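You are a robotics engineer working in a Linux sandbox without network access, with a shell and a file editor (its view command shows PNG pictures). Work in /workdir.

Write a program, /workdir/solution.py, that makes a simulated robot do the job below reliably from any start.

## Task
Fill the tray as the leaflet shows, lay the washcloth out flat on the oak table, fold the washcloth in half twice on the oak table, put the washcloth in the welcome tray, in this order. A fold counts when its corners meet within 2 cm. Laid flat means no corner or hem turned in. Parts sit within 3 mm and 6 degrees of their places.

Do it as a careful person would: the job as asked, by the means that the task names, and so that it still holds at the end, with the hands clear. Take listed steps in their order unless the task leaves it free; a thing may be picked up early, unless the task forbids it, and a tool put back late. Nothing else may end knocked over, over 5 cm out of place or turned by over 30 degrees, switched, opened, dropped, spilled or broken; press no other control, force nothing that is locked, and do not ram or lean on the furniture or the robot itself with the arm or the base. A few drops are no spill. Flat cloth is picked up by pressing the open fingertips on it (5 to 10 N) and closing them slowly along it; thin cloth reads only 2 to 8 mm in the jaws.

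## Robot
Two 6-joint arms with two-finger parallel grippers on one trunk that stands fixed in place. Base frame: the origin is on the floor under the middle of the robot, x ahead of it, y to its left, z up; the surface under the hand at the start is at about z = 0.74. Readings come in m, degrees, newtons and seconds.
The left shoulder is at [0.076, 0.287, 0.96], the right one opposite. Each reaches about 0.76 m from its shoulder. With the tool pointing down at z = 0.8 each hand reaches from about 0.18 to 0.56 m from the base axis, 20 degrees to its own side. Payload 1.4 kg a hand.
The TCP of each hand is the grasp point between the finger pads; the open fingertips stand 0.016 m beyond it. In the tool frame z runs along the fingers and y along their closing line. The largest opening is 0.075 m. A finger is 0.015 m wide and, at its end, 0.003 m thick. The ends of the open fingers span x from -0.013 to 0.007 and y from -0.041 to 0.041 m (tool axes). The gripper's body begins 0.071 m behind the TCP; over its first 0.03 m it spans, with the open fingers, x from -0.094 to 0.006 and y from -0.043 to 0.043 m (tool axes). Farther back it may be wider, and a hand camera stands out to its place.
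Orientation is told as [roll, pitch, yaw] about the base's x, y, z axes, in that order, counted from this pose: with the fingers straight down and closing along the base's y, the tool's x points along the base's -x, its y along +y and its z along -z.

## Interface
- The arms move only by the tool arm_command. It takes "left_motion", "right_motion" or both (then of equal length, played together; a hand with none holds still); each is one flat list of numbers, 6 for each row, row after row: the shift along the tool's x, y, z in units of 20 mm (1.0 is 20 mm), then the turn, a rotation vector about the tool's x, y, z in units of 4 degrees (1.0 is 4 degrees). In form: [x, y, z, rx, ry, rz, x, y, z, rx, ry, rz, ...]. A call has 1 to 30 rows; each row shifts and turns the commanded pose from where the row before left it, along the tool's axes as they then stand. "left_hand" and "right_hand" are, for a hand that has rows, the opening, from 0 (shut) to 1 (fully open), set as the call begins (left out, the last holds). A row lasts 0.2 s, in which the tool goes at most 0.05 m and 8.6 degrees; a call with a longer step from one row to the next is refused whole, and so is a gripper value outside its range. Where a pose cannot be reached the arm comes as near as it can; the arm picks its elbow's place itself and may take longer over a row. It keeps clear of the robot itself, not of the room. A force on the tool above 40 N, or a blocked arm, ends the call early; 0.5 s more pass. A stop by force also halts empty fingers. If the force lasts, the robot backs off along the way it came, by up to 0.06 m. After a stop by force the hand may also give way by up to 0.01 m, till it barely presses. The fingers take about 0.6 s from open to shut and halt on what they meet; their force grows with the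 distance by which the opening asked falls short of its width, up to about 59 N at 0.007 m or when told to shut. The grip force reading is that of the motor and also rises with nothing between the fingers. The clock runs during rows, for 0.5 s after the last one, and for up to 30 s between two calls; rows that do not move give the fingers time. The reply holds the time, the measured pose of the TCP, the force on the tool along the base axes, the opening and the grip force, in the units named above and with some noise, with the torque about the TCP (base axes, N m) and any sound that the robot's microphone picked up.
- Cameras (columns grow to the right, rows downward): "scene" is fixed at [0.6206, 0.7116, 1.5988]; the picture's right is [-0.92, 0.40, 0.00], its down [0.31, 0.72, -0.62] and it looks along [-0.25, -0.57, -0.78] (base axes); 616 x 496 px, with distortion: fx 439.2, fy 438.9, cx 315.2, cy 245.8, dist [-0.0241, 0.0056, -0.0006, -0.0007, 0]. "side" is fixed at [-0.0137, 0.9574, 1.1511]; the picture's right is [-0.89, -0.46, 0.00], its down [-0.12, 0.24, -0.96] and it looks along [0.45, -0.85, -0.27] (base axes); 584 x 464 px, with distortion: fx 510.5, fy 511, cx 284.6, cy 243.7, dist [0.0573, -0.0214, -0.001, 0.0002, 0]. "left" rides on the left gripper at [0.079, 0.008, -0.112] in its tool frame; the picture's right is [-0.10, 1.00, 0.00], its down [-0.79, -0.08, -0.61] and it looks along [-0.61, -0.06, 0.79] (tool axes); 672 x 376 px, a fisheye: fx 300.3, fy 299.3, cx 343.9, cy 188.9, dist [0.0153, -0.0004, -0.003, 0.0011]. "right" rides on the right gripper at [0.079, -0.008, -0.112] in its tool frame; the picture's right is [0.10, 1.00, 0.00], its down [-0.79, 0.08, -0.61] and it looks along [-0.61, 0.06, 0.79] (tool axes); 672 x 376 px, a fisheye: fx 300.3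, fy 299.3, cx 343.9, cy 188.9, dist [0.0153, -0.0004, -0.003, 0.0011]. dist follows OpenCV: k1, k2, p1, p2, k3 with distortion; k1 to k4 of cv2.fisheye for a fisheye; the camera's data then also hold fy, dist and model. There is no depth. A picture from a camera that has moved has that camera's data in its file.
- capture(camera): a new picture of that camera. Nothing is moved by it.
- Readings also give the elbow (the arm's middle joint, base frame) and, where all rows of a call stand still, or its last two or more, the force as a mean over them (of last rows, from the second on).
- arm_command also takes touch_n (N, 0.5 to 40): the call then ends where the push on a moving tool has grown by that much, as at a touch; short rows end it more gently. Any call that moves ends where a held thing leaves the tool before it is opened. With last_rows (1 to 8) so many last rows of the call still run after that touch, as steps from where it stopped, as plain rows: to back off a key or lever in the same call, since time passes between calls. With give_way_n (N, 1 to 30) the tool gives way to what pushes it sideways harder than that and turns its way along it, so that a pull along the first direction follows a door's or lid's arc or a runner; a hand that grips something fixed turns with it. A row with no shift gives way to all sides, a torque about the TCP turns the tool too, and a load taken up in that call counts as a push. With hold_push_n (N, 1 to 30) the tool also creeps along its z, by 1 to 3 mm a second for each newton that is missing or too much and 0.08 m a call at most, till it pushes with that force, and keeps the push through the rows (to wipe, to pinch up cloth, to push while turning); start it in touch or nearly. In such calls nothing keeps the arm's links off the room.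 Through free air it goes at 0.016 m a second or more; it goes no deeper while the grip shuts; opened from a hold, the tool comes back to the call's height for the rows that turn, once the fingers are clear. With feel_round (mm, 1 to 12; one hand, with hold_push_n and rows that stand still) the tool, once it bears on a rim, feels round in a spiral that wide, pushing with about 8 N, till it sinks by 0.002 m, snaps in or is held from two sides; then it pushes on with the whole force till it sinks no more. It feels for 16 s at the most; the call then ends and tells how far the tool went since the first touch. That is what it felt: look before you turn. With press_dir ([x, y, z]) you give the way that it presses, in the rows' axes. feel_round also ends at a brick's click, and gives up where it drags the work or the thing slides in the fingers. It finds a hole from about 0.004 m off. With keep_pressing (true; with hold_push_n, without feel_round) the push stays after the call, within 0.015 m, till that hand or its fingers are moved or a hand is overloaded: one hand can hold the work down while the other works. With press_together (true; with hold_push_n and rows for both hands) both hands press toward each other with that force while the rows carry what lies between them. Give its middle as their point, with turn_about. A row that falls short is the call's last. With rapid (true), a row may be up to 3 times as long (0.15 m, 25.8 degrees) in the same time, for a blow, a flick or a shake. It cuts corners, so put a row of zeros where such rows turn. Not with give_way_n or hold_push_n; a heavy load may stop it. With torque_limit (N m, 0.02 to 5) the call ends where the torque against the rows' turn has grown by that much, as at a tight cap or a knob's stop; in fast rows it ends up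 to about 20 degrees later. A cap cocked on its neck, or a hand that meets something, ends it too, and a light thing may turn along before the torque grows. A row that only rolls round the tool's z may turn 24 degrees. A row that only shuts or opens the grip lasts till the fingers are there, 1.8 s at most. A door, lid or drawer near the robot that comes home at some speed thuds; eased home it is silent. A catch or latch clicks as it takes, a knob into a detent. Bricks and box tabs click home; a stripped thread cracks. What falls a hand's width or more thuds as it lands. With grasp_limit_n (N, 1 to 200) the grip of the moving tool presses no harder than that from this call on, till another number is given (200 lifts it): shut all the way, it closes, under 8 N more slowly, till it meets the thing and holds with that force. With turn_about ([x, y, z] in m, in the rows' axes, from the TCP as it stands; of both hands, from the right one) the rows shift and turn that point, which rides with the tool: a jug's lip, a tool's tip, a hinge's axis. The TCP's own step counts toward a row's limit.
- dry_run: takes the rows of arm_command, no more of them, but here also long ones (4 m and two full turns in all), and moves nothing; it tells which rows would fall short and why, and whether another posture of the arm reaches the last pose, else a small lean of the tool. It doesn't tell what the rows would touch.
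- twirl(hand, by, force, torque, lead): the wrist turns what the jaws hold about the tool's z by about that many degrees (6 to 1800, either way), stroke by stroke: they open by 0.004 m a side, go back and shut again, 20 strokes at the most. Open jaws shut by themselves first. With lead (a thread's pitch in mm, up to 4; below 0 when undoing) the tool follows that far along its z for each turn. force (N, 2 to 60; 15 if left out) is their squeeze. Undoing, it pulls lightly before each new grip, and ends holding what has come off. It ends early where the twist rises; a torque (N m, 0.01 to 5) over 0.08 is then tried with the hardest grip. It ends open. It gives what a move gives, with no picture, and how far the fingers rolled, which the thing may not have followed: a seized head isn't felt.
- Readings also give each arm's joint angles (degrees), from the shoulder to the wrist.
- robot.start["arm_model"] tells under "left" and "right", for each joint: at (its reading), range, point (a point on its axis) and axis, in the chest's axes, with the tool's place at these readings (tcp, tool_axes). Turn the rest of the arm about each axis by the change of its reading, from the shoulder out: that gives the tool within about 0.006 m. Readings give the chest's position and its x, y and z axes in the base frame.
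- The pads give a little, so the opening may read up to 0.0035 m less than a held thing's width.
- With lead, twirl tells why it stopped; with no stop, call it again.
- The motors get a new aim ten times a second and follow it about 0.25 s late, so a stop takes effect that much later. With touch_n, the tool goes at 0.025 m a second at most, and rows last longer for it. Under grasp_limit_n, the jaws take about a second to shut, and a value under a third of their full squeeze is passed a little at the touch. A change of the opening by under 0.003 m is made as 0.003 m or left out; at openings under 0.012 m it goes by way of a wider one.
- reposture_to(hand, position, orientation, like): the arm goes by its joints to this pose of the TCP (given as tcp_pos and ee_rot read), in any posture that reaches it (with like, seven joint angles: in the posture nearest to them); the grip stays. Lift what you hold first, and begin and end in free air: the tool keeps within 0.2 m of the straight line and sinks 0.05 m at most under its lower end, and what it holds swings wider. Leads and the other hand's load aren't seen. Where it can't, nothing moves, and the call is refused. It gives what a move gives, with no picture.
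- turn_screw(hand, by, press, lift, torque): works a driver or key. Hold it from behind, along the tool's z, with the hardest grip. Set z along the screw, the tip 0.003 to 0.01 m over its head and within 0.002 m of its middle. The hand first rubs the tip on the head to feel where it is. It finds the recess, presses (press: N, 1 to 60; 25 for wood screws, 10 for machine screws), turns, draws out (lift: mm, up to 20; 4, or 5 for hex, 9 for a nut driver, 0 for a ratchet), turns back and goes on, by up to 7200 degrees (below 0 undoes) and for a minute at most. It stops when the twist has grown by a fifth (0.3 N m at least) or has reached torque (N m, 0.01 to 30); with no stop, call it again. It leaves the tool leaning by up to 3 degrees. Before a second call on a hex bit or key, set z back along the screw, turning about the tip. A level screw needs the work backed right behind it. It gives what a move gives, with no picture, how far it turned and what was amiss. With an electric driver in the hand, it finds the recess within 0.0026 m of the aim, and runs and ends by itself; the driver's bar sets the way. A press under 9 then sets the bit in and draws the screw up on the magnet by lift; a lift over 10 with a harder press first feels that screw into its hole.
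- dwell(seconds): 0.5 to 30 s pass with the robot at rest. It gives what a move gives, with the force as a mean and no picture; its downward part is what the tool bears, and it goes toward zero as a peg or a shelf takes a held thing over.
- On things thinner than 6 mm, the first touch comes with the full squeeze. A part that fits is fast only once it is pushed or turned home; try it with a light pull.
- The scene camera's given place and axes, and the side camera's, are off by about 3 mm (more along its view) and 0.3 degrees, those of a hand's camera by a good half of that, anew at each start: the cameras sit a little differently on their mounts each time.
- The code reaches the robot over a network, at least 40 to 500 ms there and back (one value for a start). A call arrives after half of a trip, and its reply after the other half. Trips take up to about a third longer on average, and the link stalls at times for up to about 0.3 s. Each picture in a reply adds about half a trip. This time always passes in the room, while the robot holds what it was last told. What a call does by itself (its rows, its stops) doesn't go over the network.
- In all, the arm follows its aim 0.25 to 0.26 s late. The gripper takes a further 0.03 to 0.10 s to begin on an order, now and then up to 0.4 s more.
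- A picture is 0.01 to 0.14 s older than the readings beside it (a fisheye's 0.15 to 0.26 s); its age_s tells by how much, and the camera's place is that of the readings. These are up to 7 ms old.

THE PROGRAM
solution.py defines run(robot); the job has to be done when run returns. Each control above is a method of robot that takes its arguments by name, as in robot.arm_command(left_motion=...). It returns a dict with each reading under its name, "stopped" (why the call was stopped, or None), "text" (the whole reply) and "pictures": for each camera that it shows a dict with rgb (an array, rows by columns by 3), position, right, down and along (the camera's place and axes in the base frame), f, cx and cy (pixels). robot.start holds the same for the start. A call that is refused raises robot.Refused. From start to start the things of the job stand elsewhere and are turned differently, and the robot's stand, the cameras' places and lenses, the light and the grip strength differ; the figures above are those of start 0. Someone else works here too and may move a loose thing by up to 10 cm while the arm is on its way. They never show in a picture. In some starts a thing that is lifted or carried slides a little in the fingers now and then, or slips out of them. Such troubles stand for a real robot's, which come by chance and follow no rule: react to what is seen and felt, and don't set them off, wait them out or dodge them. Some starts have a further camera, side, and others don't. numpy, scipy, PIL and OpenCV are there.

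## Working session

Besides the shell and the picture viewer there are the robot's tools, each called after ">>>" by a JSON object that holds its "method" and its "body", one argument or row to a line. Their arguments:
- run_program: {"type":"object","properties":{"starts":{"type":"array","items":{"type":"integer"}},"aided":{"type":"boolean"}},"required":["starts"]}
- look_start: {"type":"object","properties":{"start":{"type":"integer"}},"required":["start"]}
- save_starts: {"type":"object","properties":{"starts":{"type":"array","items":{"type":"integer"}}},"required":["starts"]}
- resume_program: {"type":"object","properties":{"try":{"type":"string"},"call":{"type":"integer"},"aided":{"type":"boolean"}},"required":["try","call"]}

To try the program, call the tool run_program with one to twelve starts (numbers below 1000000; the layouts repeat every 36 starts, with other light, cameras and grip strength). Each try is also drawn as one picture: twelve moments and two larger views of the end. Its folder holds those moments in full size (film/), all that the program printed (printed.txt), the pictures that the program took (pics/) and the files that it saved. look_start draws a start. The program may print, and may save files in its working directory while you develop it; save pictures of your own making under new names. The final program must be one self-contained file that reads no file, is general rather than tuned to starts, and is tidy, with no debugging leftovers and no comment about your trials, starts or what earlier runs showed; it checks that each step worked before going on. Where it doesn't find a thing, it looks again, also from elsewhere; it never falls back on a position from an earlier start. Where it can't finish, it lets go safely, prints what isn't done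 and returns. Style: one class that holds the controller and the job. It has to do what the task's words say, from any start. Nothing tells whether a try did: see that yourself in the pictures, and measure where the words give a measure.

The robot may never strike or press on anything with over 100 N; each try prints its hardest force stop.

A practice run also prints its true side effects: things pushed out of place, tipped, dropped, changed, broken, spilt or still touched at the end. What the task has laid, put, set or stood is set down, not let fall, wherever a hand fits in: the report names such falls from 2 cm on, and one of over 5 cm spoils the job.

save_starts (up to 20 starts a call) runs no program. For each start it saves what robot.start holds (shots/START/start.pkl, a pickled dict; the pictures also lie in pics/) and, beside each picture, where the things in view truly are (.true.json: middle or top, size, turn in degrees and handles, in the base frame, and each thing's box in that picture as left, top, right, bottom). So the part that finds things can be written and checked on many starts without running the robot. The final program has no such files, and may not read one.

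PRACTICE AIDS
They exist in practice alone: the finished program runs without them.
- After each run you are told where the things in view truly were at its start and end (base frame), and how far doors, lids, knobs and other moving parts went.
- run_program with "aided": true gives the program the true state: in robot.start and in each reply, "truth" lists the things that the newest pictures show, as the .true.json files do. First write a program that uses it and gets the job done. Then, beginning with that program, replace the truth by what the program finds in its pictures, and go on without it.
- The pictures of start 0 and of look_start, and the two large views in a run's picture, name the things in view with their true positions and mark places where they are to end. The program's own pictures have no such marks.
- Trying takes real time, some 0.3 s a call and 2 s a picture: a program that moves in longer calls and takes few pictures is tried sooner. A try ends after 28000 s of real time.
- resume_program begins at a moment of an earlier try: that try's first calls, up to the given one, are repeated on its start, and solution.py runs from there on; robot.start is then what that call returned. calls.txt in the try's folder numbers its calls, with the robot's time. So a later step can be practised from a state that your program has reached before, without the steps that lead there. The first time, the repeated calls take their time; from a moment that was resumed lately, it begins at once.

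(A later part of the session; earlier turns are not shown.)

```bash
cd /workdir/dev; cat src/d_plan.py
```

```text
    # ------------------------------------------------------------------ keeping clear

    def body(self, hand, q, width):
        """Centres and radii of balls that cover the hand and the arm at these joint readings."""
        place, axes = self.true_pose(hand, q)
        shoulder, elbow, end, wrist = self.chain(hand, q)[2]
        finger = FINGER + [0, width / 2, 0]
        local = np.concatenate([finger, finger * [1, -1, 1], BALLS[:, :3]])
        points = place[..., None, :] + local @ np.swapaxes(axes, -1, -2)
        links = np.stack([elbow + share * (end - elbow) for share in (0, 0.25, 0.5, 0.75, 1)], -2)
        return np.concatenate([points, links], -2), np.r_[np.zeros(2 * len(finger)), BALLS[:, 3], np.full(5, 0.045)]

    def ground(self, points):
        """Distance from points to the table and the tray."""
        height = points[..., 2] - TABLE
        if self.tray is None:
            return height
        local = self.tray_local(points)
        solid = np.maximum((abs(local[..., :2]) - TRAY_HALF).max(-1), height - TRAY_TOP)
        bay = np.maximum((abs(local[..., :2] - (BAY[0], 0)) - BAY[1:]).max(-1), BAY_FLOOR - height)
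        return np.minimum(height, np.maximum(solid, -bay))

    def gap(self, points, skip=()):
        """Distance from points to the things that are known to stand on the table."""
        gaps = np.ones(points.shape[:-1])
        for name, thing in self.things.items():
            for x, y, radius, top in thing["posts"] * (name not in skip):
                gaps = np.minimum(gaps, np.maximum(np.hypot(points[..., 0] - x, points[..., 1] - y) - radius, points[..., 2] - top))
        return gaps

    def trunk(self, hand, q, points):
        """Distance from the points of an arm's body to the robot's plate and pole and to both upper arms."""
        x, y, z = np.moveaxis(points, -1, 0)
        beyond = np.stack([x, abs(y), z], -1) - PLATE
        gaps = np.minimum(size(np.clip(beyond, 0, None)) + np.minimum(beyond.max(-1), 0), np.hypot(x, y) - 0.01)
        own = self.upper_arm(hand, q, points)
        own[..., -5:] = 1
        return np.minimum(np.minimum(gaps, own), self.upper_arm(OTHER[hand], self.joints(OTHER[hand]), points) - 0.035)

    def upper_arm(self, hand, q, points):
        """Distance from points to an arm's base and upper arm."""
        shoulder, elbow = (joint[..., None, :] for joint in self.chain(hand, q)[2][:2])
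        along = np.clip(((points - shoulder) * unit(elbow - shoulder)).sum(-1, keepdims=True), 0, self.arm[hand]["upper"])
        base = self.arm[hand]["base"]
        return np.minimum(size(points - shoulder - along * unit(elbow - shoulder)) - 0.035,
                          np.maximum(size(points[..., :2] - base[:2]) - 0.06, points[..., 2] - base[2] - 0.02))

    def room(self, hand, q, width=None, skip=(), low=False):
        """Free distance round an arm at these joint readings; below zero where it touches or cannot go.

        Unless low, it has to keep above everything that may stand on the table.
        """
        points, radii = self.body(hand, q, self.width(hand) if width is None else width)
        if low:
            ground = self.ground(points)
            gaps = np.where((radii == 0) & (ground > 0), 1, ground)
        else:
            gaps = points[..., 2] - TABLE - CLUTTER
        gaps = np.minimum(gaps, self.gap(points, skip))
        gaps = np.minimum(gaps, self.backdrop + 0.25 * (points[..., 2] - TABLE) - points[..., 0])
        room = (np.minimum(gaps, self.trunk(hand, q, points) - GUARD) - radii).min(-1)
        for posture in self.shunned[hand]:
            room = np.where(abs(q - posture)[..., :5].max(-1) < 0.1, -1, room)
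        if "arm" not in skip:
            other = OTHER[hand]
            room = np.minimum(room, self.apart((points, radii), self.body(other, self.joints(other), self.width(other))) - 0.05)
        return np.minimum(room, (self.slack(hand, q) - 1.5) / 100)

    @staticmethod
    def apart(one, other):
        """Least distance between two bodies."""
        coarse = np.r_[1, 9, 16, 24, 30, 32, 36, 38:49]
        spans = size(one[0][..., coarse, None, :] - other[0][..., None, coarse, :])
        return (spans - one[1][coarse, None] - other[1][coarse]).min((-1, -2))

    def route(self, hand, goal, step=0.04, below=0.0, skip=()):
        """A free joint track to a posture, arching over what is in the way; None if there is none."""
        start = self.solve(hand, *self.aim[hand])
        share = np.linspace(0, 1, 41)[:, None]
        arch = np.sin(np.pi * share) ** 0.7
        for rise, fold, swing in itertools.product((0, 0.12, 0.25, 0.4, 0.6), (0, -0.3, 0.3), (0, -0.4)):
            track = start + share * (goal - start) + arch * [swing, -rise, fold, 0, 0, 0]
            room = self.room(hand, track, skip=skip)
            place, axes = self.true_pose(hand, track)
            if below:
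                room = np.minimum(room, place[:, 2] - below - TABLE - CLUTTER + 0.01)
            if room[-1] > -0.005 and room.min() >= min(0.02, room[0] - 0.002, room[-1] - 0.002):
                rows = np.r_[0, np.cumsum(self.strides(place, axes, step, min(7.5, 250 * step)) + 1e-6)]
                return self.resample(np.linspace(0, rows[-1], int(rows[-1]) + 2)[1:], rows, track)
        return None

    def travel(self, hand, goal, grip=None, **options):
        """Take an arm to a posture through free air; the other one makes way unless it is at work."""
        track = self.route(hand, goal, **options)
        if track is None and OTHER[hand] not in self.busy:
            self.park(OTHER[hand])
            track = self.route(hand, goal, **options)
        if track is None:
            raise RuntimeError(f"no free way for the {hand} arm")
        if self.play({hand: track}, None if grip is None else {hand: grip}):
            raise RuntimeError(f"the {hand} arm was stopped on its way")

    def rest(self, hand):
        """The posture in which an arm is out of the way."""
        side = self.arm[hand]["side"]
        return self.solve(hand, np.array([0.25, -0.5 * side, 1.02]), facing(-45 * side, -10))

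    def park(self, hand):
        if not np.allclose(self.joints(hand), self.rest(hand), atol=0.1):
            track = self.route(hand, self.rest(hand))
            if track is None or self.play({hand: track}):
                raise RuntimeError(f"the {hand} arm cannot get out of the way")

    # ------------------------------------------------------------------ choosing where to look from

    def vantage(self, hand, points, distance, slant, unlike, differ, count=2500):
        """A posture whose camera shows the points from about this far and this many degrees off the vertical.

        unlike holds earlier views to differ from, by a chord of directions. Returns its cost, the posture and the share of the points shown.
        """
        points = np.asarray(points, float).reshape(-1, 3)
        middle, dice = points.mean(0), self.dice
        offset, facing_axes = self.mount[hand]
        lens = dict(self.robot.start["pictures"][hand], place=np.zeros(3), axes=np.eye(3))
        free = cv2.erode(np.pad(self.free_pixels(hand, JAW).astype(np.uint8), 1), np.ones((25, 25), np.uint8))[1:-1, 1:-1]
        pixels = dice.permutation(np.argwhere(free[::4, ::4]))[:count, ::-1] * 4.0
        out = heading(middle - self.arm[hand]["base"])
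        tilt = facing(out, dice.uniform(-60, 25, count), dice.uniform(-35, 35, count))
        axes = tilt @ turn(dice.uniform(-2, 2, count)[:, None] * UP)
        sight = ((axes @ facing_axes) @ self.rays(lens, pixels)[..., None])[..., 0]
        far = dice.uniform(0.85, 1.5, count)
        q = self.joints_for(hand, middle - sight * (distance * far)[:, None] - axes @ offset, axes)
        cost = abs(np.degrees(np.arccos(-sight[:, 2])) - slant) / 40 + abs(np.log(far)) * 1.5
        cost += abs(q - self.joints(hand)).max(1) * 0.1
        for view in unlike:
            cost += np.clip(1 - size(sight - unit(middle - view["place"])) / differ, 0, 1) * differ / 0.6
            if view["camera"] == hand:
                cost += 0.5 * np.clip(1 - abs(q[:, 5] - view["q"][5]), 0, 1)
        usable = self.slack(hand, q) > 4
        if not usable.any():
            return np.inf, None, 0.0
        q, cost = q[usable], cost[usable]
        place, axes = self.camera_pose(hand, *self.true_pose(hand, q))
        shown = self.sample(free, self.project(dict(lens, place=place[:, None], axes=axes), points)).mean(1)
        cost += 4 * (1 - shown)
        order = np.argsort(cost)[:300]
        line = middle + unit(place[order] - middle)[:, None] * np.arange(0.04, 0.2, 0.015)[:, None]
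        blocked = self.gap(line)
        if OTHER[hand] in self.busy:
            balls, radii = self.body(OTHER[hand], self.joints(OTHER[hand]), self.width(OTHER[hand]))
            blocked = np.minimum(blocked, (size(line[..., None, :] - balls) - radii).min(-1))
        cost[order] += 1.5 * ramp(blocked.min(1), 0.015, 0)
        order = order[self.room(hand, q[order], JAW, skip=["arm"] * (OTHER[hand] not in self.busy)) > 0.02]
        order = order[np.argsort(cost[order])]
        return (cost[order[0]], q[order[0]], shown[order[0]]) if len(order) else (np.inf, None, 0.0)

    def observe(self, hands, points, distance, slant=0.0, unlike=(), differ=0.6):
        """Take the better placed of these hands to where its camera shows the points, and look; None if neither can."""
        for _ in range(3):
            options = {hand: self.vantage(hand, points, distance, slant, unlike, differ) for hand in hands if hand not in self.busy}
            hand = min(options, key=lambda hand: options[hand][0] + 0.2 * (hand != self.last_moved))
            _, q, shown = options[hand]
            if shown < 0.3:
                break
            try:
                if OTHER[hand] not in self.busy:
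                    self.park(OTHER[hand])
                self.travel(hand, q, JAW)
                return self.look(hand)
            except RuntimeError:
                self.shunned[hand].append(q)
        return None

    @staticmethod
    def patch(middle, half, z=TABLE):
        """Points that span a level square or rectangle."""
        return spot(middle, z) + np.array(list(itertools.product((-1, 0, 1), (-1, 0, 1), [0]))) * spot(np.ones(2) * half, 0)

    def find_tray(self):
        """Rough pose of the tray, from the first pictures or else from a look round."""
        views = [self.view_of(name, picture) for name, picture in self.robot.start["pictures"].items() if name != "side"]
        views.sort(key=lambda view: view["camera"] != "scene")
        for view in views:
            self.tray = self.spot_tray(view)
            if self.tray is not None:
                return
        for hand, y in (("right", -0.25), ("left", 0.1), ("right", -0.45)):
            view = self.observe([hand], self.patch((0.45, y), 0.2), 0.45, 15)
            self.tray = view and self.spot_tray(view)
            if self.tray is not None:
                return
        raise RuntimeError("the tray is not to be seen")

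    def get_bearings(self):
        """Look at the tray from many postures of each arm, to learn where it is and how the arms err."""
        self.find_tray()
        self.backdrop = self.tray[0] + 0.34
        views = []
        for hand in ("right", "left"):
            fitted = []
            for attempt in range(12):
                outline = self.tray_points([[x, y, TRAY_TOP] for x in (-0.14, 0, 0.14) for y in (-0.1, 0, 0.1)])
                view = self.observe([hand], outline, (0.3, 0.22)[attempt % 2], (20, 35, 10)[attempt % 3], fitted)
                if view is None:
                    continue
                if not self.sightings:
                    rough = self.spot_tray(view)
                    self.tray = self.tray if rough is None else rough
                if self.learn_from(view, 3 if fitted else 7) is not None:
                    self.calibrate()
                    fitted.append(view)
                if len(fitted) == 6:
                    break
            else:
                raise RuntimeError(f"the {hand} camera cannot make out the tray")
            views += fitted
        return [self.view_of(view["camera"], view) for view in views]
```

```bash
cd /workdir/dev; cat src/f_find.py
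```

```text
    # ------------------------------------------------------------------ finding the parts

    def likeness(self, view, name):
        """Per pixel, from 0 to 1: how much it has the colour of a thing."""
        if view.get("sought") != name:
            red, blue, bright = np.moveaxis(self.tints(view), -1, 0)
            off_wood = red + blue
            if name == "yellow flask":
                like = ramp(-off_wood, 0.12, 0.3) * ramp(red, 0.05, 0.15)
            elif name == "pink flask":
                like = ramp(off_wood, 0.18, 0.38) * ramp(red - blue, 0, 0.15) * ramp(blue, -0.25, -0.1)
            elif name == "blue flask":
                like = ramp(blue - red, 0.25, 0.45) * ramp(off_wood, 0.35, 0.25) * ramp(bright, -0.1, -0.4)
            elif name == "soap":
                like = ramp(-off_wood, 0.07, 0.18) * ramp(red, 0.08, 0)
            elif name == "flower":
                like = ramp(-off_wood, 0.15, 0.35) * ramp(red, -0.05, -0.2)
            elif name == "cloth":
                like = ramp(off_wood, 0.3, 0.5) * ramp(blue - red, 0.05, 0.2) * ramp(blue, 0.25, 0.4)
            elif name == "vase":
                around = cv2.morphologyEx(bright, cv2.MORPH_CLOSE, np.ones((91, 91), np.uint8))
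                like = ramp(around - bright, 0.35, 0.7) * ramp(red, 0.25, 0.15) * ramp(abs(off_wood), 0.3, 0.2) * ramp(blue - red, 0.55, 0.4)
            else:
                like = ramp(abs(off_wood), 0.25, 0.15) * ramp(abs(red), 0.3, 0.2)
            view.update(sought=name, likeness=np.float32(like))
        return view["likeness"]

    def pinholes(self, view):
        """Per pixel, from 0 to 1: how much it is a small dark hole in a lighter face."""
        bright = np.ascontiguousarray(self.tints(view)[..., 2])
        lines = [np.ones((1, 15)), np.ones((15, 1)), np.eye(11), np.eye(11)[::-1]]
        around = np.min([cv2.morphologyEx(bright, cv2.MORPH_CLOSE, np.uint8(line)) for line in lines], 0)
        return cv2.dilate(np.float32(ramp(around - bright, 0.15, 0.6)), np.ones((5, 5), np.uint8))

    def mark(self, view, name, place, axes, reach):
        """A part's mark: its point, the shift in pixels at which a picture shows it, and how it stands out (-inf if out of sight)."""
        height, radius, tint = PARTS[name]["mark"]
        point = place + height * axes[:, 2]
        sight = unit(view["place"] - point)
        if sight @ axes[:, 2] < 0.15 or not self.in_sight(view, point[None])[0]:
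            return point, np.zeros(2), -np.inf
        circle = radius * toward(np.arange(12) * 30.0)[:, :2] @ np.linalg.svd([sight if name == "flower" else axes[:, 2]])[2][1:]
        marks = np.linspace(-reach, reach, 2 * int(min(2 * reach, 16)) + 1)
        shifts = np.stack(np.meshgrid(marks, marks), -1).reshape(-1, 1, 2)
        image = np.ascontiguousarray(self.tints(view)[..., tint])
        inner, outer = (self.sample(image, self.project(view, point + ring) + shifts)
                        for ring in (np.concatenate([0.2 * circle[::3], 0.6 * circle]), 1.5 * circle))
        depth = np.partition(outer, 2, axis=1)[:, 2] - inner.mean(1)
        weight = np.clip(depth - 0.6 * depth.max(), 1e-9, None) * (size(shifts[:, 0] - shifts[depth.argmax()]) < 5)
        return point, weight @ shifts[:, 0] / weight.sum(), depth.max()

    def outline(self, view, name, place, axes):
        """Where a part's tinted surface ends in a picture: points, outward normals and lengths; and its facets."""
        part = PARTS[name]
        points = place + part["mesh"] @ axes.T
        pixels = self.project(view, points)
        after, beside = np.roll(points, -1, 1), np.roll(pixels, -1, 1)
        one, two = beside[1:] - pixels[:-1], pixels[1:] - beside[:-1]
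        area = (one[..., 1] * two[..., 0] - one[..., 0] * two[..., 1]) / 2
        shown = np.int8((area > 0) & part["tinted"][:, None])
        rings, sides = np.diff(np.pad(shown, ((1, 1), (0, 0))), axis=0), np.roll(shown, 1, 1) - shown
        middles = np.concatenate([((points + after) / 2)[rings != 0], ((points[:-1] + points[1:]) / 2)[sides != 0]])
        along = np.concatenate([((beside - pixels) * rings[..., None])[rings != 0],
                                ((pixels[1:] - pixels[:-1]) * sides[..., None])[sides != 0]])
        facets = ((points[:-1] + after[1:]) / 2)[shown > 0]
        lengths, areas = size(along), area[shown > 0]
        if part["crown"] is not None and (view["place"] - place) @ axes[:, 2] > part["crown"][0, 2]:
            cover = np.zeros(view["free"].shape, np.float32)
            cv2.fillConvexPoly(cover, cv2.convexHull(np.int32(self.project(view, place + part["crown"] @ axes.T))), 1)
            lengths = lengths * (1 - self.sample(cover, self.project(view, middles)))
            areas = areas * (1 - self.sample(cover, self.project(view, facets)))
        return middles, unit(along[:, ::-1] * [-1, 1]), lengths * self.in_sight(view, middles), facets, areas * self.in_sight(view, facets)

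    def in_sight(self, view, points):
        """Which points are in a picture's free pixels and neither behind the tray nor inside the seated vase."""
        rays = view["place"] - points
        rise = (TABLE + TRAY_TOP - points[:, 2:]) / np.maximum(rays[:, 2:], 1e-3)
        local = self.tray_local(points + rise * rays)
        over_tray = (abs(local[:, :2]) < TRAY_HALF).all(1) & ~(abs(local[:, :2] - (BAY[0], 0)) < BAY[1:]).all(1)
        hidden = over_tray & (rise[:, 0] > 0)
        if "vase" in self.seated:
            within = points - self.seat("vase")[0]
            hidden |= (size(within[:, :2]) < 0.012) & (within[:, 2] < VASE_HEIGHT - 0.0005)
        return self.clear(view, self.project(view, points)) & ~hidden

    def steps(self, view, name, pixels, normals, reach):
        """How far along the normals a part's edge lies from these pixels, and how clear it is."""
        if "smooth" not in view:
            view["smooth"] = cv2.GaussianBlur(view["rgb"].astype(np.float32), (0, 0), 0.7)
        offsets = np.linspace(-reach, reach, 25)
        half = max(0.75, reach / 6)
        inner, outer = (pixels + (offsets + shift)[:, None, None] * normals for shift in (-half, half))
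        colours = [self.sample(view["smooth"], side) for side in (inner, outer)]
        response = size(colours[0] - colours[1]) / (size(colours[0] + colours[1]).mean(0) / 2 + 20)
        mix = PARTS[name]["mix"]
        if mix is not None:
            fall = (self.sample(self.tints(view), inner) - self.sample(self.tints(view), outer)) @ np.float32(mix)
            response = np.sqrt(response * np.clip(fall, 0, None))
            if reach > 3:
                response *= 0.2 + 0.8 * self.sample(self.likeness(view, name), inner - 1.5 * normals)
        return self.peaks(response, offsets)

    def evidence(self, view, name, place, axes, reach):
        """Points of a part's outline and mark, directions in the picture, how far off they show, their sizes and clearness."""
        points, normals, lengths = self.outline(view, name, place, axes)[:3]
        miss = strength = np.zeros(len(points))
        if lengths.sum() > 10:
            miss, strength = self.steps(view, name, self.project(view, points), normals, reach)
        rows = [(points, normals, miss, np.minimum(lengths, 8), ramp(strength, 0.02, 0.08))]
        if PARTS[name]["mark"]:
            point, shift, depth = self.mark(view, name, place, axes, reach)
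            if np.isfinite(depth):
                rows.append(([point] * 2, np.eye(2), shift, np.full(2, 6 / size(point - view["place"])), np.full(2, ramp(depth, 0.2, MARKED))))
        return [np.concatenate(column) for column in zip(*rows)]

    def fit_part(self, views, name, place, axes, leeway, reaches=(10, 6, 4, 2.5, 2)):
        """The pose near a guess at which a part's outline matches the pictures, and how well it does (0 to 1).

        leeway holds, as columns, the shifts and turns by which the guess may be off.
        """
        pivot = PARTS[name]["balls"][:, :3].mean(0)
        middle, first, moved = place + axes @ pivot, axes, np.zeros(leeway.shape[1])
        if not views:
            return place, axes, 0.0
        for reach in reaches:
            rows = []
            for view in views:
                points, normals, miss, lengths, clear = self.evidence(view, name, place, axes, reach)
                shifts = leeway[:3].T[:, None] + np.cross(leeway[3:].T[:, None], points - place - axes @ pivot)
                effect = ((self.project(view, points + 0.01 * shifts) - self.project(view, points)) * normals).sum(-1).T / 0.01
                rows.append((effect, miss, lengths, lengths * clear))
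            effect, miss, lengths, weight = (np.concatenate(column) for column in zip(*rows))
            trust = weight
            for _ in range(4):
                change = np.linalg.solve(effect.T @ (effect * trust[:, None] / 8) + np.eye(len(moved)), effect.T @ (trust * miss / 8) - moved)
                rest = miss - effect @ change
                trust = weight / (1 + (3 * rest / reach) ** 2)
            moved += change
            axes = turn(leeway[3:] @ moved) @ first
            place = middle + leeway[:3] @ moved - axes @ pivot
        filled = np.array([18.0, 30.0])
        for view in views:
            facets, areas = self.outline(view, name, place, axes)[3:]
            if len(facets):
                filled += areas @ self.sample(self.likeness(view, name), self.project(view, facets)), areas.sum()
        return place, axes, float(weight @ ramp(abs(rest), 1.6, 0.8) / max(lengths.sum(), 40) * ramp(filled[0] / filled[1], 0.1, 0.6))

    @staticmethod
    def resting(name, axes, shift=0.01, settle=0.0):
        """The leeway of a part that rests on a level face; settle lets it sink, rise and lean."""
        spins = PARTS[name]["square"] or abs(axes[2, 2]) < 0.9
        return np.diag([shift, shift, 0.0007 + settle, 0.005 + 15 * settle, 0.005 + 15 * settle, 0.3 * spins + 1e-6])

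    def floor(self, xy):
        """Height of the table, the tray's top or the bay's floor at a spot."""
        local = self.tray_local(spot(xy, TABLE))
        if (abs(local[:2] - (BAY[0], 0)) < BAY[1:]).all():
            return TABLE + BAY_FLOOR
        return TABLE + TRAY_TOP * (abs(local[:2]) < TRAY_HALF).all()

    @staticmethod
    def attitudes(name, fallen):
        """The axes with which a part may rest."""
        upright = [turn(np.radians(yaw) * UP) for yaw in (range(0, 90 if name == "block" else 180, 22) if PARTS[name]["square"] else [0])]
        if name == "soap":
            return upright + [axes @ turn([np.pi / 2, 0, 0]) for axes in upright * fallen]
        lean = turn([0, np.radians(75 if name == "flower" else 90), 0])
        lies = name == "flower" or fallen and name != "block"
        upright += [turn([np.pi, 0, 0])] * (fallen and name == "flower")
        return upright + [turn(np.radians(yaw) * UP) @ lean for yaw in range(0, 360 * lies, 15 if name == "flower" else 30)]

    def candidates(self, views, name, count=3):
        """Spots on the table at which the pictures agree in showing the colour of a part."""
        cell = 0.005
        heights = {"vase": (0.022, 0.036), "flower": (0.012,), "soap": (0.016,), "block": (0.028,)}.get(name, (0.012, 0.053))
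        grid = self.level_grid((0.15, -0.6), (0.82, 0.42), TABLE, cell)
        votes, seen = np.zeros((2, len(heights)) + grid.shape[:2])
        for view, (k, height) in itertools.product(views, enumerate(heights)):
            pixels = self.project(view, grid + height * UP)
            like = self.pinholes(view) if name == "block" else self.likeness(view, name)
            weight = self.clear(view, pixels) * np.minimum(1, 0.35 / size(grid - view["place"])) ** 2
            found = self.sample(cv2.GaussianBlur(like, (0, 0), 1.5), pixels)
            if name != "block":
                found = ndimage.gaussian_filter(found, 0.8) - ndimage.uniform_filter(found, 17)
            votes[k] += weight * found
            seen[k] += weight
        score = (votes / (seen + 0.15)).mean(0)
        if name == "block":
            score *= (abs(self.tray_local(grid)[..., :2]) > TRAY_HALF).any(-1)
        spots = []
        for _ in range(count):
            best = grid.reshape(-1, 3)[score.argmax()]
            if score.max() > 0.04:
                spots.append(best)
            score[size(grid - best) < 0.04] = 0
        return spots

    def open_end(self, views, place, axes):
        """The vase's pose, turned over if the pictures show its bore at the other end, and whether they show the bore."""
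        poses = [(place, axes), (place + VASE_HEIGHT * axes[:, 2], axes * [1, -1, -1])]
        depths = [max(self.mark(view, "vase", *pose, 6)[2] for view in views) for pose in poses]
        if max(depths) > MARKED:
            return *poses[np.argmax(depths)], True
        return *poses[int(np.isfinite(depths[0]))], False

    def find(self, views, name, fallen=False):
        """The best pose of a part in these pictures with its match; None if nothing is like it."""
        part, found = PARTS[name], []
        pivot = part["balls"][:, :3].mean(0)
        for guess in self.candidates(views, name, 6 if name in ("vase", "block") else 3):
            showing = [view for view in views if self.in_sight(view, guess + np.array([[0, 0, 0.03]]))[0]]
            showing = sorted(showing, key=lambda view: size(view["place"] - guess))[:4]
            trials = []
            for axes in self.attitudes(name, fallen) * bool(showing):
                mesh = part["mesh"] @ axes.T
                tinted = mesh[:-1][part["tinted"]].mean((0, 1))
                place = spot(guess - tinted, self.floor(guess) - mesh[..., 2].min())
                trials.append(self.fit_part(showing[:2], name, place, axes, self.resting(name, axes), (14, 8, 4)))
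            for place, axes, _ in sorted(trials, key=lambda trial: -trial[2])[:3] * 4:
                spin = turn(self.dice.normal(0, 0.25) * UP)
                place, axes = place + axes @ pivot - spin @ axes @ pivot + spot(self.dice.normal(0, 0.008, 2), 0), spin @ axes
                trials.append(self.fit_part(showing[:2], name, place, axes, self.resting(name, axes), (14, 8, 4)))
            for place, axes, _ in sorted(trials, key=lambda trial: -trial[2])[:3]:
                place, axes, _ = self.fit_part(showing, name, place, axes, self.resting(name, axes), (6, 4, 2.5, 2))
                matches = [self.fit_part([view], name, place, axes, self.resting(name, axes) / 5, (4, 2.5, 2))[2] for view in showing]
                match = np.mean(sorted(matches)[-3:])
                if name == "block":
                    match *= 0.3 + 0.7 * ramp(max(self.mark(view, name, place, axes, 4)[2] for view in showing), 0.2, MARKED)
                if name == "vase":
                    place, axes, sure = self.open_end(showing, place, axes)
                    match *= 1 if sure else 0.6 if fallen else 0.3
                found.append((place, axes, match * (0.85 if name == "soap" and abs(axes[2, 2]) < 0.9 else 1)))
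        return max(found, key=lambda trial: trial[2], default=None)
```

```bash
cd /workdir/dev; sed -n 1,290p src/g_parts.py
```

```text
    # ------------------------------------------------------------------ keeping track of the parts

    def note(self, name, place, axes):
        """Remember where a part rests."""
        balls = PARTS[name]["balls"]
        posts = [(x, y, r, z + r) for (x, y, z), r in zip(place + balls[:, :3] @ axes.T, balls[:, 3])]
        self.things[name] = dict(place=place, axes=axes, posts=posts)

    def middle(self, name):
        thing = self.things[name]
        return thing["place"] + thing["axes"] @ PARTS[name]["balls"][:, :3].mean(0)

    def surroundings(self):
        """Patches of the table round the tray."""
        return [self.patch(self.tray_points([x, y, 0]), half, TABLE + 0.02) for x, y, half in (
            (0.02, 0.27, (0.13, 0.15)), (0.2, 0.27, (0.11, 0.15)), (0.22, 0.05, (0.09, 0.15)),
            (0.17, -0.13, (0.14, 0.09)), (-0.06, -0.16, (0.14, 0.06)))]

    def survey(self, views):
        """Look round the tray and note all parts that can be made out."""
        views = views + [self.observe(HANDS, patch, 0.3, 15) for patch in self.surroundings()]
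        views = [view for view in views if view is not None]
        for name in PARTS:
            found = self.find(views, name)
            if found and found[2] > SURE:
                self.note(name, *found[:2])

    def search(self, name):
        """Find a part anew, standing or fallen: first about where it was, then all round the tray."""
        clues = [self.things.pop(name)["place"]] if name in self.things else self.clues
        self.clues, views = [], []
        if "seat" in PARTS[name] and any(size((clue - self.seat(name)[0])[:2]) < 0.1 for clue in clues) and self.inspect_seat(name):
            return
        patches = [self.patch(clue, 0.11, TABLE + 0.02) for clue in clues * 2]
        for patch in patches + 2 * (self.surroundings() + [self.patch(self.tray, 0.14), self.patch((0.22, self.tray[1]), (0.06, 0.2))]):
            views.append(self.observe(HANDS, patch, 0.28, 15, views))
            views = [view for view in views if view is not None]
            found = self.find(views, name, fallen=True)
            if found and found[2] > SURE / 2:
                for _ in range(1 + (name == "vase")):
                    closer = self.observe(HANDS, self.patch(found[0], 0.06, found[0][2] + 0.02), 0.22, 45, views[-1:], 1.0)
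                    views += [closer] * (closer is not None)
                found = self.find(views, name, fallen=True)
                if found and found[2] > SURE:
                    return self.note(name, *found[:2])
        if "seat" not in PARTS[name] or not self.inspect_seat(name):
            raise RuntimeError(f"the {name} is not to be seen")

    def track(self, view, name, reach=12):
        """Correct a part's pose from a new picture; False if it is not about where it was."""
        thing = self.things[name]
        place, axes, match = self.fit_part([view], name, thing["place"], thing["axes"], self.resting(name, thing["axes"]),
                                           (reach, reach / 2, 4, 2.5, 2))
        if match > FAIR:
            self.note(name, spot(place, thing["place"][2]), turn(twist(axes @ thing["axes"].T) * UP) @ thing["axes"])
        return match > FAIR

    def track_tray(self, view, pivot, search=0.0):
        """Correct the tray's pose from a hand's picture, most exactly about a point of it; False if it does not match."""
        fit = self.fit_to_tray(view, search)
        if fit is None:
            return False
        change = view["axes"] @ fit["axes"].T
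        found = view["place"] + change @ (self.tray_points(pivot) - fit["place"])
        yaw = self.tray[2] + twist(change)[2]
        self.tray = np.r_[(found - turn([0, 0, yaw]) @ pivot)[:2], yaw]
        for name in self.seated:
            self.note(name, *self.seat(name))
        return True

    def refind_tray(self):
        """Look at the whole tray, which may have been moved."""
        views = []
        for _ in range(4):
            view = self.observe(HANDS, self.patch(self.tray, 0.17), 0.36, 15, views)
            if view is not None:
                views.append(view)
                if self.track_tray(view, np.zeros(3), 2):
                    return
                known, rough = self.tray, self.spot_tray(view)
                self.tray = known if rough is None else rough
                if self.track_tray(view, np.zeros(3), 4):
                    return
                self.tray = known
        raise RuntimeError("the tray cannot be made out")

    def seat(self, name):
        """The pose that a part is to have in the tray."""
        return self.tray_points(PARTS[name]["seat"]), turn([0, 0, self.tray[2] + np.pi / 2])

    # ------------------------------------------------------------------ planning grasps

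    def grasps(self, name, final):
        """Tool places and axes with which a part can be taken as it rests, its widths, the openings, and costs.

        A flower is held by its head for the vase and by its stem to be laid elsewhere. Skewed jaws turn a part as they shut.
        """
        part, place, axes = PARTS[name], self.things[name]["place"], self.things[name]["axes"]
        along, pitches = axes[:, 2], np.arange(-55, 46, 5)
        point, clear, options = place + (part["grip"] if along[2] > -0.9 else 0.011) * along, 0.003, []
        if part["square"]:
            points = place + part["mesh"].reshape(-1, 3) @ axes.T
            point, clear = spot(points.mean(0), points[:, 2].max() - 0.007), 0.012
            skews = [0] if final or name == "block" else (-22, -11, 0, 11, 22)
            for across, flip, skew in itertools.product(axes.T[abs(axes[2]) < 0.5], (90, -90), skews):
                opening = min(JAW, round(np.ptp(points @ toward(heading(across) + skew)) + 0.02, 3))
                options += [(point, facing(heading(across) + flip + skew, pitch), round(np.ptp(points @ across), 3), opening,
                             abs(skew) / 15) for pitch in pitches]
        else:
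            width = 0.041 if name == "flower" else 0.03
            yaws = range(0, 360, 10) if abs(along[2]) > 0.9 else heading(along) + np.array([0] if final else [0, 180])
            cost = name == "flower" and not final
            options = [(point, facing(yaw, pitch), width, width + 0.02, cost) for yaw in yaws for pitch in pitches]
            if abs(along[2]) < 0.9 and name != "flower" and not final:
                options += [(place + at * along, facing(yaw + skew, pitch), width, 0.05 + abs(skew) / 2000, 0.5 + abs(skew) / 10)
                            for at in (0.011, 0.024, 0.037) for yaw in yaws for skew in range(-30, 31, 15) for pitch in pitches]
        if name == "flower" and along[2] < 0.9 and not final:
            clear = 0.001
            for at, flip, pitch, roll in itertools.product((0.014, 0.024, 0.045), range(0, 360, 180 if along[2] > -0.9 else 90),
                                                           pitches[:-5], range(-45, 46, 15)):
                tool = turn(np.radians(roll) * along) @ facing(heading(along) + flip, pitch)
                rim = 0.022 * unit(along * (tool[:, 2] @ along) - tool[:, 2])
                x, _, z = (((0.063 - at) * along + np.array([0 * rim, rim])) @ tool).T
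                if (x > 0.012).all() or (x < 0.8 * z - 0.02).all() or (z > 0.022).all():
                    options += [(place + at * along, turn(np.radians(skew) * UP) @ tool, 0.005, 0.024 - abs(roll) / 15000,
                                 abs(roll) / 35 + abs(skew) / 30) for skew in range(-30, 31, 15)]
            for skew, pitch, roll in itertools.product(range(-30, 31, 15) if along[2] > -0.9 else [], range(-65, -34, 5), (-30, -15, 0, 15, 30)):
                tool = turn(np.radians(skew) * UP) @ turn(np.radians(roll) * along) @ facing(heading(along), pitch)
                back = turn(np.radians(skew) * UP) @ turn(np.radians(roll) * along) @ facing(heading(along) + 180, pitch)
                options += [(point + 0.004 * UP, axes, 0.041, 0.068, 3 + abs(skew) / 15 + abs(roll) / 30) for axes in (tool, back)]
                for side in (-1, 1):
                    tool = turn(np.radians(skew) * UP) @ facing(heading(along) + 90 * side, 0, -15 * side) @ turn([0, np.radians(pitch), 0])
                    options += [(point - 0.022 * tool[:, 2] + 0.002 * UP, tool, 0.005, 0.04, 3 + abs(skew) / 15)] * (roll == 0)
        points, tools, widths, openings, costs = (np.array(column) for column in zip(*options))
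        tips = (tools[:, 2, :1] * FINGER[:4, 0] + tools[:, 2, 2:] * FINGER[:4, 2]).min(1) - abs(tools[:, 2, 1]) * (openings / 2 + 0.003)
        back = np.clip((self.floor(self.middle(name)) + clear - points[:, 2] - tips) / -tools[:, 2, 2], 0, None)
        costs = costs + np.where(back < 0.012 + 0.003 * part["square"], 60 * back, np.inf)
        costs += abs(np.degrees(np.arcsin(tools[:, 2, 0])) + 25) / 60 * (abs(along[2]) > 0.9 or not final)
        return points - back[:, None] * tools[..., 2], tools, widths, openings, costs

    @staticmethod
    def retreat(tools):
        """The direction in which a tool comes to a grasp and leaves it."""
        return unit(0.35 * UP - tools[..., 2])

    def strain(self, hand, places, tools, opening, skip):
        """Cost of tool poses at the table, with the way there and up; infinite where they cannot be had."""
        shifts = np.stack([0 * places, 0.025 * self.retreat(tools), 0.05 * self.retreat(tools), 0 * places + 0.04 * UP])
        q = self.joints_for(hand, places + shifts, np.broadcast_to(tools, (4,) + tools.shape))
        slack = self.slack(hand, q).min(0)
        cost = np.where(slack > 2.5, 1.5 * ramp(slack, 14, 2) ** 2 + (q[0, :, 4] - np.pi / 2) ** 2 + 0.1 * abs(q[0, :, 5]), np.inf)
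        for width in np.unique(opening[np.isfinite(cost)]):
            some = np.isfinite(cost) & (opening == width)
            room = self.room(hand, q[:3, some], width, [*skip, "arm"], low=True).min(0)
            cost[some] += np.where(room > 0.001, 2 * ramp(room, 0.015, 0) ** 2, np.inf)
        return cost + 2 * ramp(tools[:, 2, 0], -0.7, -0.92)

    def plan(self, name, targets, hands=HANDS, final=False):
        """The easiest grasp that takes a part to one of these (place, axes, cost); None if none does."""
        place, axes = self.things[name]["place"], self.things[name]["axes"]
        places, tools, widths, openings, costs = self.grasps(name, final)
        ends, turns, extras = (np.array(column) for column in zip(*targets))
        changes, best, planting = turns @ axes.T, dict(cost=np.inf), name == "flower" and final
        for hand in hands:
            taking = costs + self.strain(hand, places, tools, openings, [name])
            good = np.argsort(taking)[:min(250, np.isfinite(taking).sum())]
            if len(good):
                g, t = (index.ravel() for index in np.meshgrid(good, np.arange(len(targets))))
                there = ends[t] + (changes[t] @ (places[g] - place)[..., None])[..., 0]
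                then = changes[t] @ tools[g]
                total = taking[g] + extras[t] + self.strain(hand, there, then, widths[g] + 2 * RELEASE * (1 + planting), [name] + ["vase"] * planting)
                if final:
                    total += ramp(abs(wrap(heading(then[:, :, 1].T) - 110)), 20, 120) * 4 + 4 * ramp(then[:, 2, 0], -0.25, 0.1)
                k = total.argmin()
                if total[k] < best["cost"]:
                    best = dict(cost=total[k], final=final, name=name, hand=hand, width=widths[g[k]], opening=openings[g[k]],
                                offset=(places[g[k]] - place) @ axes, tool=axes.T @ tools[g[k]], place=ends[t[k]], axes=turns[t[k]], then=then[k])
        return best if "hand" in best else None

    @staticmethod
    def turned(name, axes):
        """All axes of a part that count as the same as these."""
        if name == "soap":
            return [axes * signs for signs in ((1, 1, 1), (-1, -1, 1), (1, -1, -1), (-1, 1, -1))]
        return [axes @ turn(np.radians(yaw) * UP) for yaw in range(0, 360, 10)]

    def plan_to_seat(self, name):
        place, axes = self.seat(name)
        flip = 0.024 * UP
        return self.plan(name, [(place + flip * (option[2, 2] < 0), option, 0) for option in self.turned(name, axes)], final=True)

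    def plan_to_bay(self, name):
        """A plan that lays a part in the tray's bay, as near as can be to the way in which it is best taken for its seat."""
        part, now = PARTS[name], self.things[name]["axes"]
        local = part["mesh"].reshape(-1, 3)
        attitudes, targets = [now] + [np.eye(3)] * int(name != "flower" and now[2, 2] < 0.9), []
        if now[2, 2] < -0.9 and not part["square"]:
            attitudes = [turn(np.radians(105 if name == "flower" else 90) * toward(way)) @ now for way in range(0, 360, 30)]
        for x, y in itertools.product((-0.09, -0.045), (-0.045, 0.045, -0.155)):
            middle = self.tray_points([x, y, BAY_FLOOR * (y > -0.1)])
            if self.gap(middle, [name]) < 0.045:
                continue
            out = heading(middle - self.arm["right"]["base"])
            for axes, yaw in itertools.product(attitudes, range(0, 360, 15)):
                axes = turn(np.radians(yaw) * UP) @ axes
                standing = axes[2, 2] > 0.9
                lengthwise = axes[:, 0 if part["square"] else 2]
                cost = abs(wrap(heading(lengthwise) - out - 90, 180)) / 15 * (lengthwise[2] < 0.9)
                cost += 3 * (not standing and name != "flower") + 5 * size(middle[:2] - self.arm["right"]["base"][:2]) + 3 * (y < -0.1)
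                points = local @ axes.T
                targets.append((middle - spot((points.max(0) + points.min(0)) / 2, points[:, 2].min()), axes, cost))
        return self.plan(name, targets) if targets else None

    # ------------------------------------------------------------------ taking and setting down

    def clear_pose(self, hand, place, axes, way=UP, below=0.0):
        """The first pose along a way from this one in which the hand and its load are above the clutter."""
        for far in np.arange(0.05, 0.3, 0.01):
            there = place + far * way
            if there[2] - max(below, 0.03) > TABLE + CLUTTER + 0.005:
                tool = self.eased(hand, there, axes, JAW)
                if self.room(hand, self.joints_for(hand, there, tool), JAW, ["arm"]) > 0.01:
                    return there, tool
        raise RuntimeError(f"no room over the table for the {hand} hand")

    def take(self, plan):
        """Grasp and lift a part as planned; False, with the hand clear again, if it is not where it was thought to be."""
        name, hand = plan["name"], plan["hand"]

        def grasp():
            thing = self.things[name]
            return thing["place"] + thing["axes"] @ plan["offset"], thing["axes"] @ plan["tool"]

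        planned, tool = grasp()
        way = self.retreat(tool)
        self.park(OTHER[hand])
        self.travel(hand, self.joints_for(hand, *self.clear_pose(hand, planned, tool, way)), plan["opening"])
        if not self.track(self.look(hand), name) or size(grasp()[0] - planned) > 0.015:
            return False
        place, tool = grasp()
        self.steer(hand, [(place + 0.045 * way, tool)], 0.02)
        if not self.track(self.look(hand), name) or size(grasp()[0] - planned) > 0.015:
            self.rise(hand)
            return False
        place, tool = grasp()
        self.steer(hand, [(place + 0.01 * way, tool), (place, tool)], 0.015)
        self.settle(hand, place, tool, 0.0015, 2)
        self.hold_still([hand], 2, 0.0, grasp_limit_n=12 if name == "flower" else 45)
        place, tool = self.pose(hand)
        self.squeeze(name, place, tool)
        thing = self.things[name]
        leeway = self.resting(name, thing["axes"], 0.0015) * [1, 1, 3, 1, 1, 0.3]
        found, axes, match = self.fit_part([self.look(hand)], name, thing["place"], thing["axes"], leeway, (8, 6, 4, 2.5, 2))
        if match < FAIR:
            found, axes = thing["place"], thing["axes"]
        self.load = dict(name=name, hand=hand, width=self.width(hand), place=(found - place) @ tool, axes=tool.T @ axes,
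                         origin=dict(name=name, hand=hand, place=spot(found, thing["place"][2]), axes=axes, then=tool))
        self.busy.add(hand)
        if not max(plan["width"] - 0.008, 0.001) < self.width(hand) < plan["width"] + 0.007:
            self.release(plan["opening"])
            return False
        place, tool = self.goal(hand)
        self.steer(hand, [(place + 0.035 * UP, tool)], 0.012)
        self.steer(hand, [self.clear_pose(hand, place, tool, below=self.hang())], 0.02)
        del self.things[name]
        return True

    def squeeze(self, name, place, tool):
        """Note a part where shut jaws leave it: square to them and midway between them."""
        found, axes, across = self.things[name]["place"], self.things[name]["axes"], tool[:, 1]
        level = [axis for axis in (axes.T if PARTS[name]["square"] else axes.T[2:]) if abs(axis[2]) < 0.5]
        if level:
            along = min(level + [np.cross(UP, level[0])], key=lambda axis: abs(unit(axis) @ across))
            spin = turn(-np.arctan(along @ across / (np.cross(UP, along) @ across)) * UP)
            found, axes = place + spin @ (found - place), spin @ axes
        centre = found + axes[:, 2] * (PARTS[name]["grip"] if name == "flower" else PARTS[name]["balls"][:, 2].mean())
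        self.note(name, found - spot(across, 0) * ((centre - place) @ across) / size(across[:2]) ** 2, axes)

    def load_pose(self, place, tool):
        """Pose of the held part for a pose of the tool."""
        return place + tool @ self.load["place"], tool @ self.load["axes"]

    def hang(self):
        """How far the held part reaches from the TCP."""
        return size(self.load["place"]) + 0.01

    def fit_load(self, views):
        """Pose of the held part in the room and its match, from its hand's picture and any others."""
        name, (place, tool) = self.load["name"], views[0]["tool"]
```

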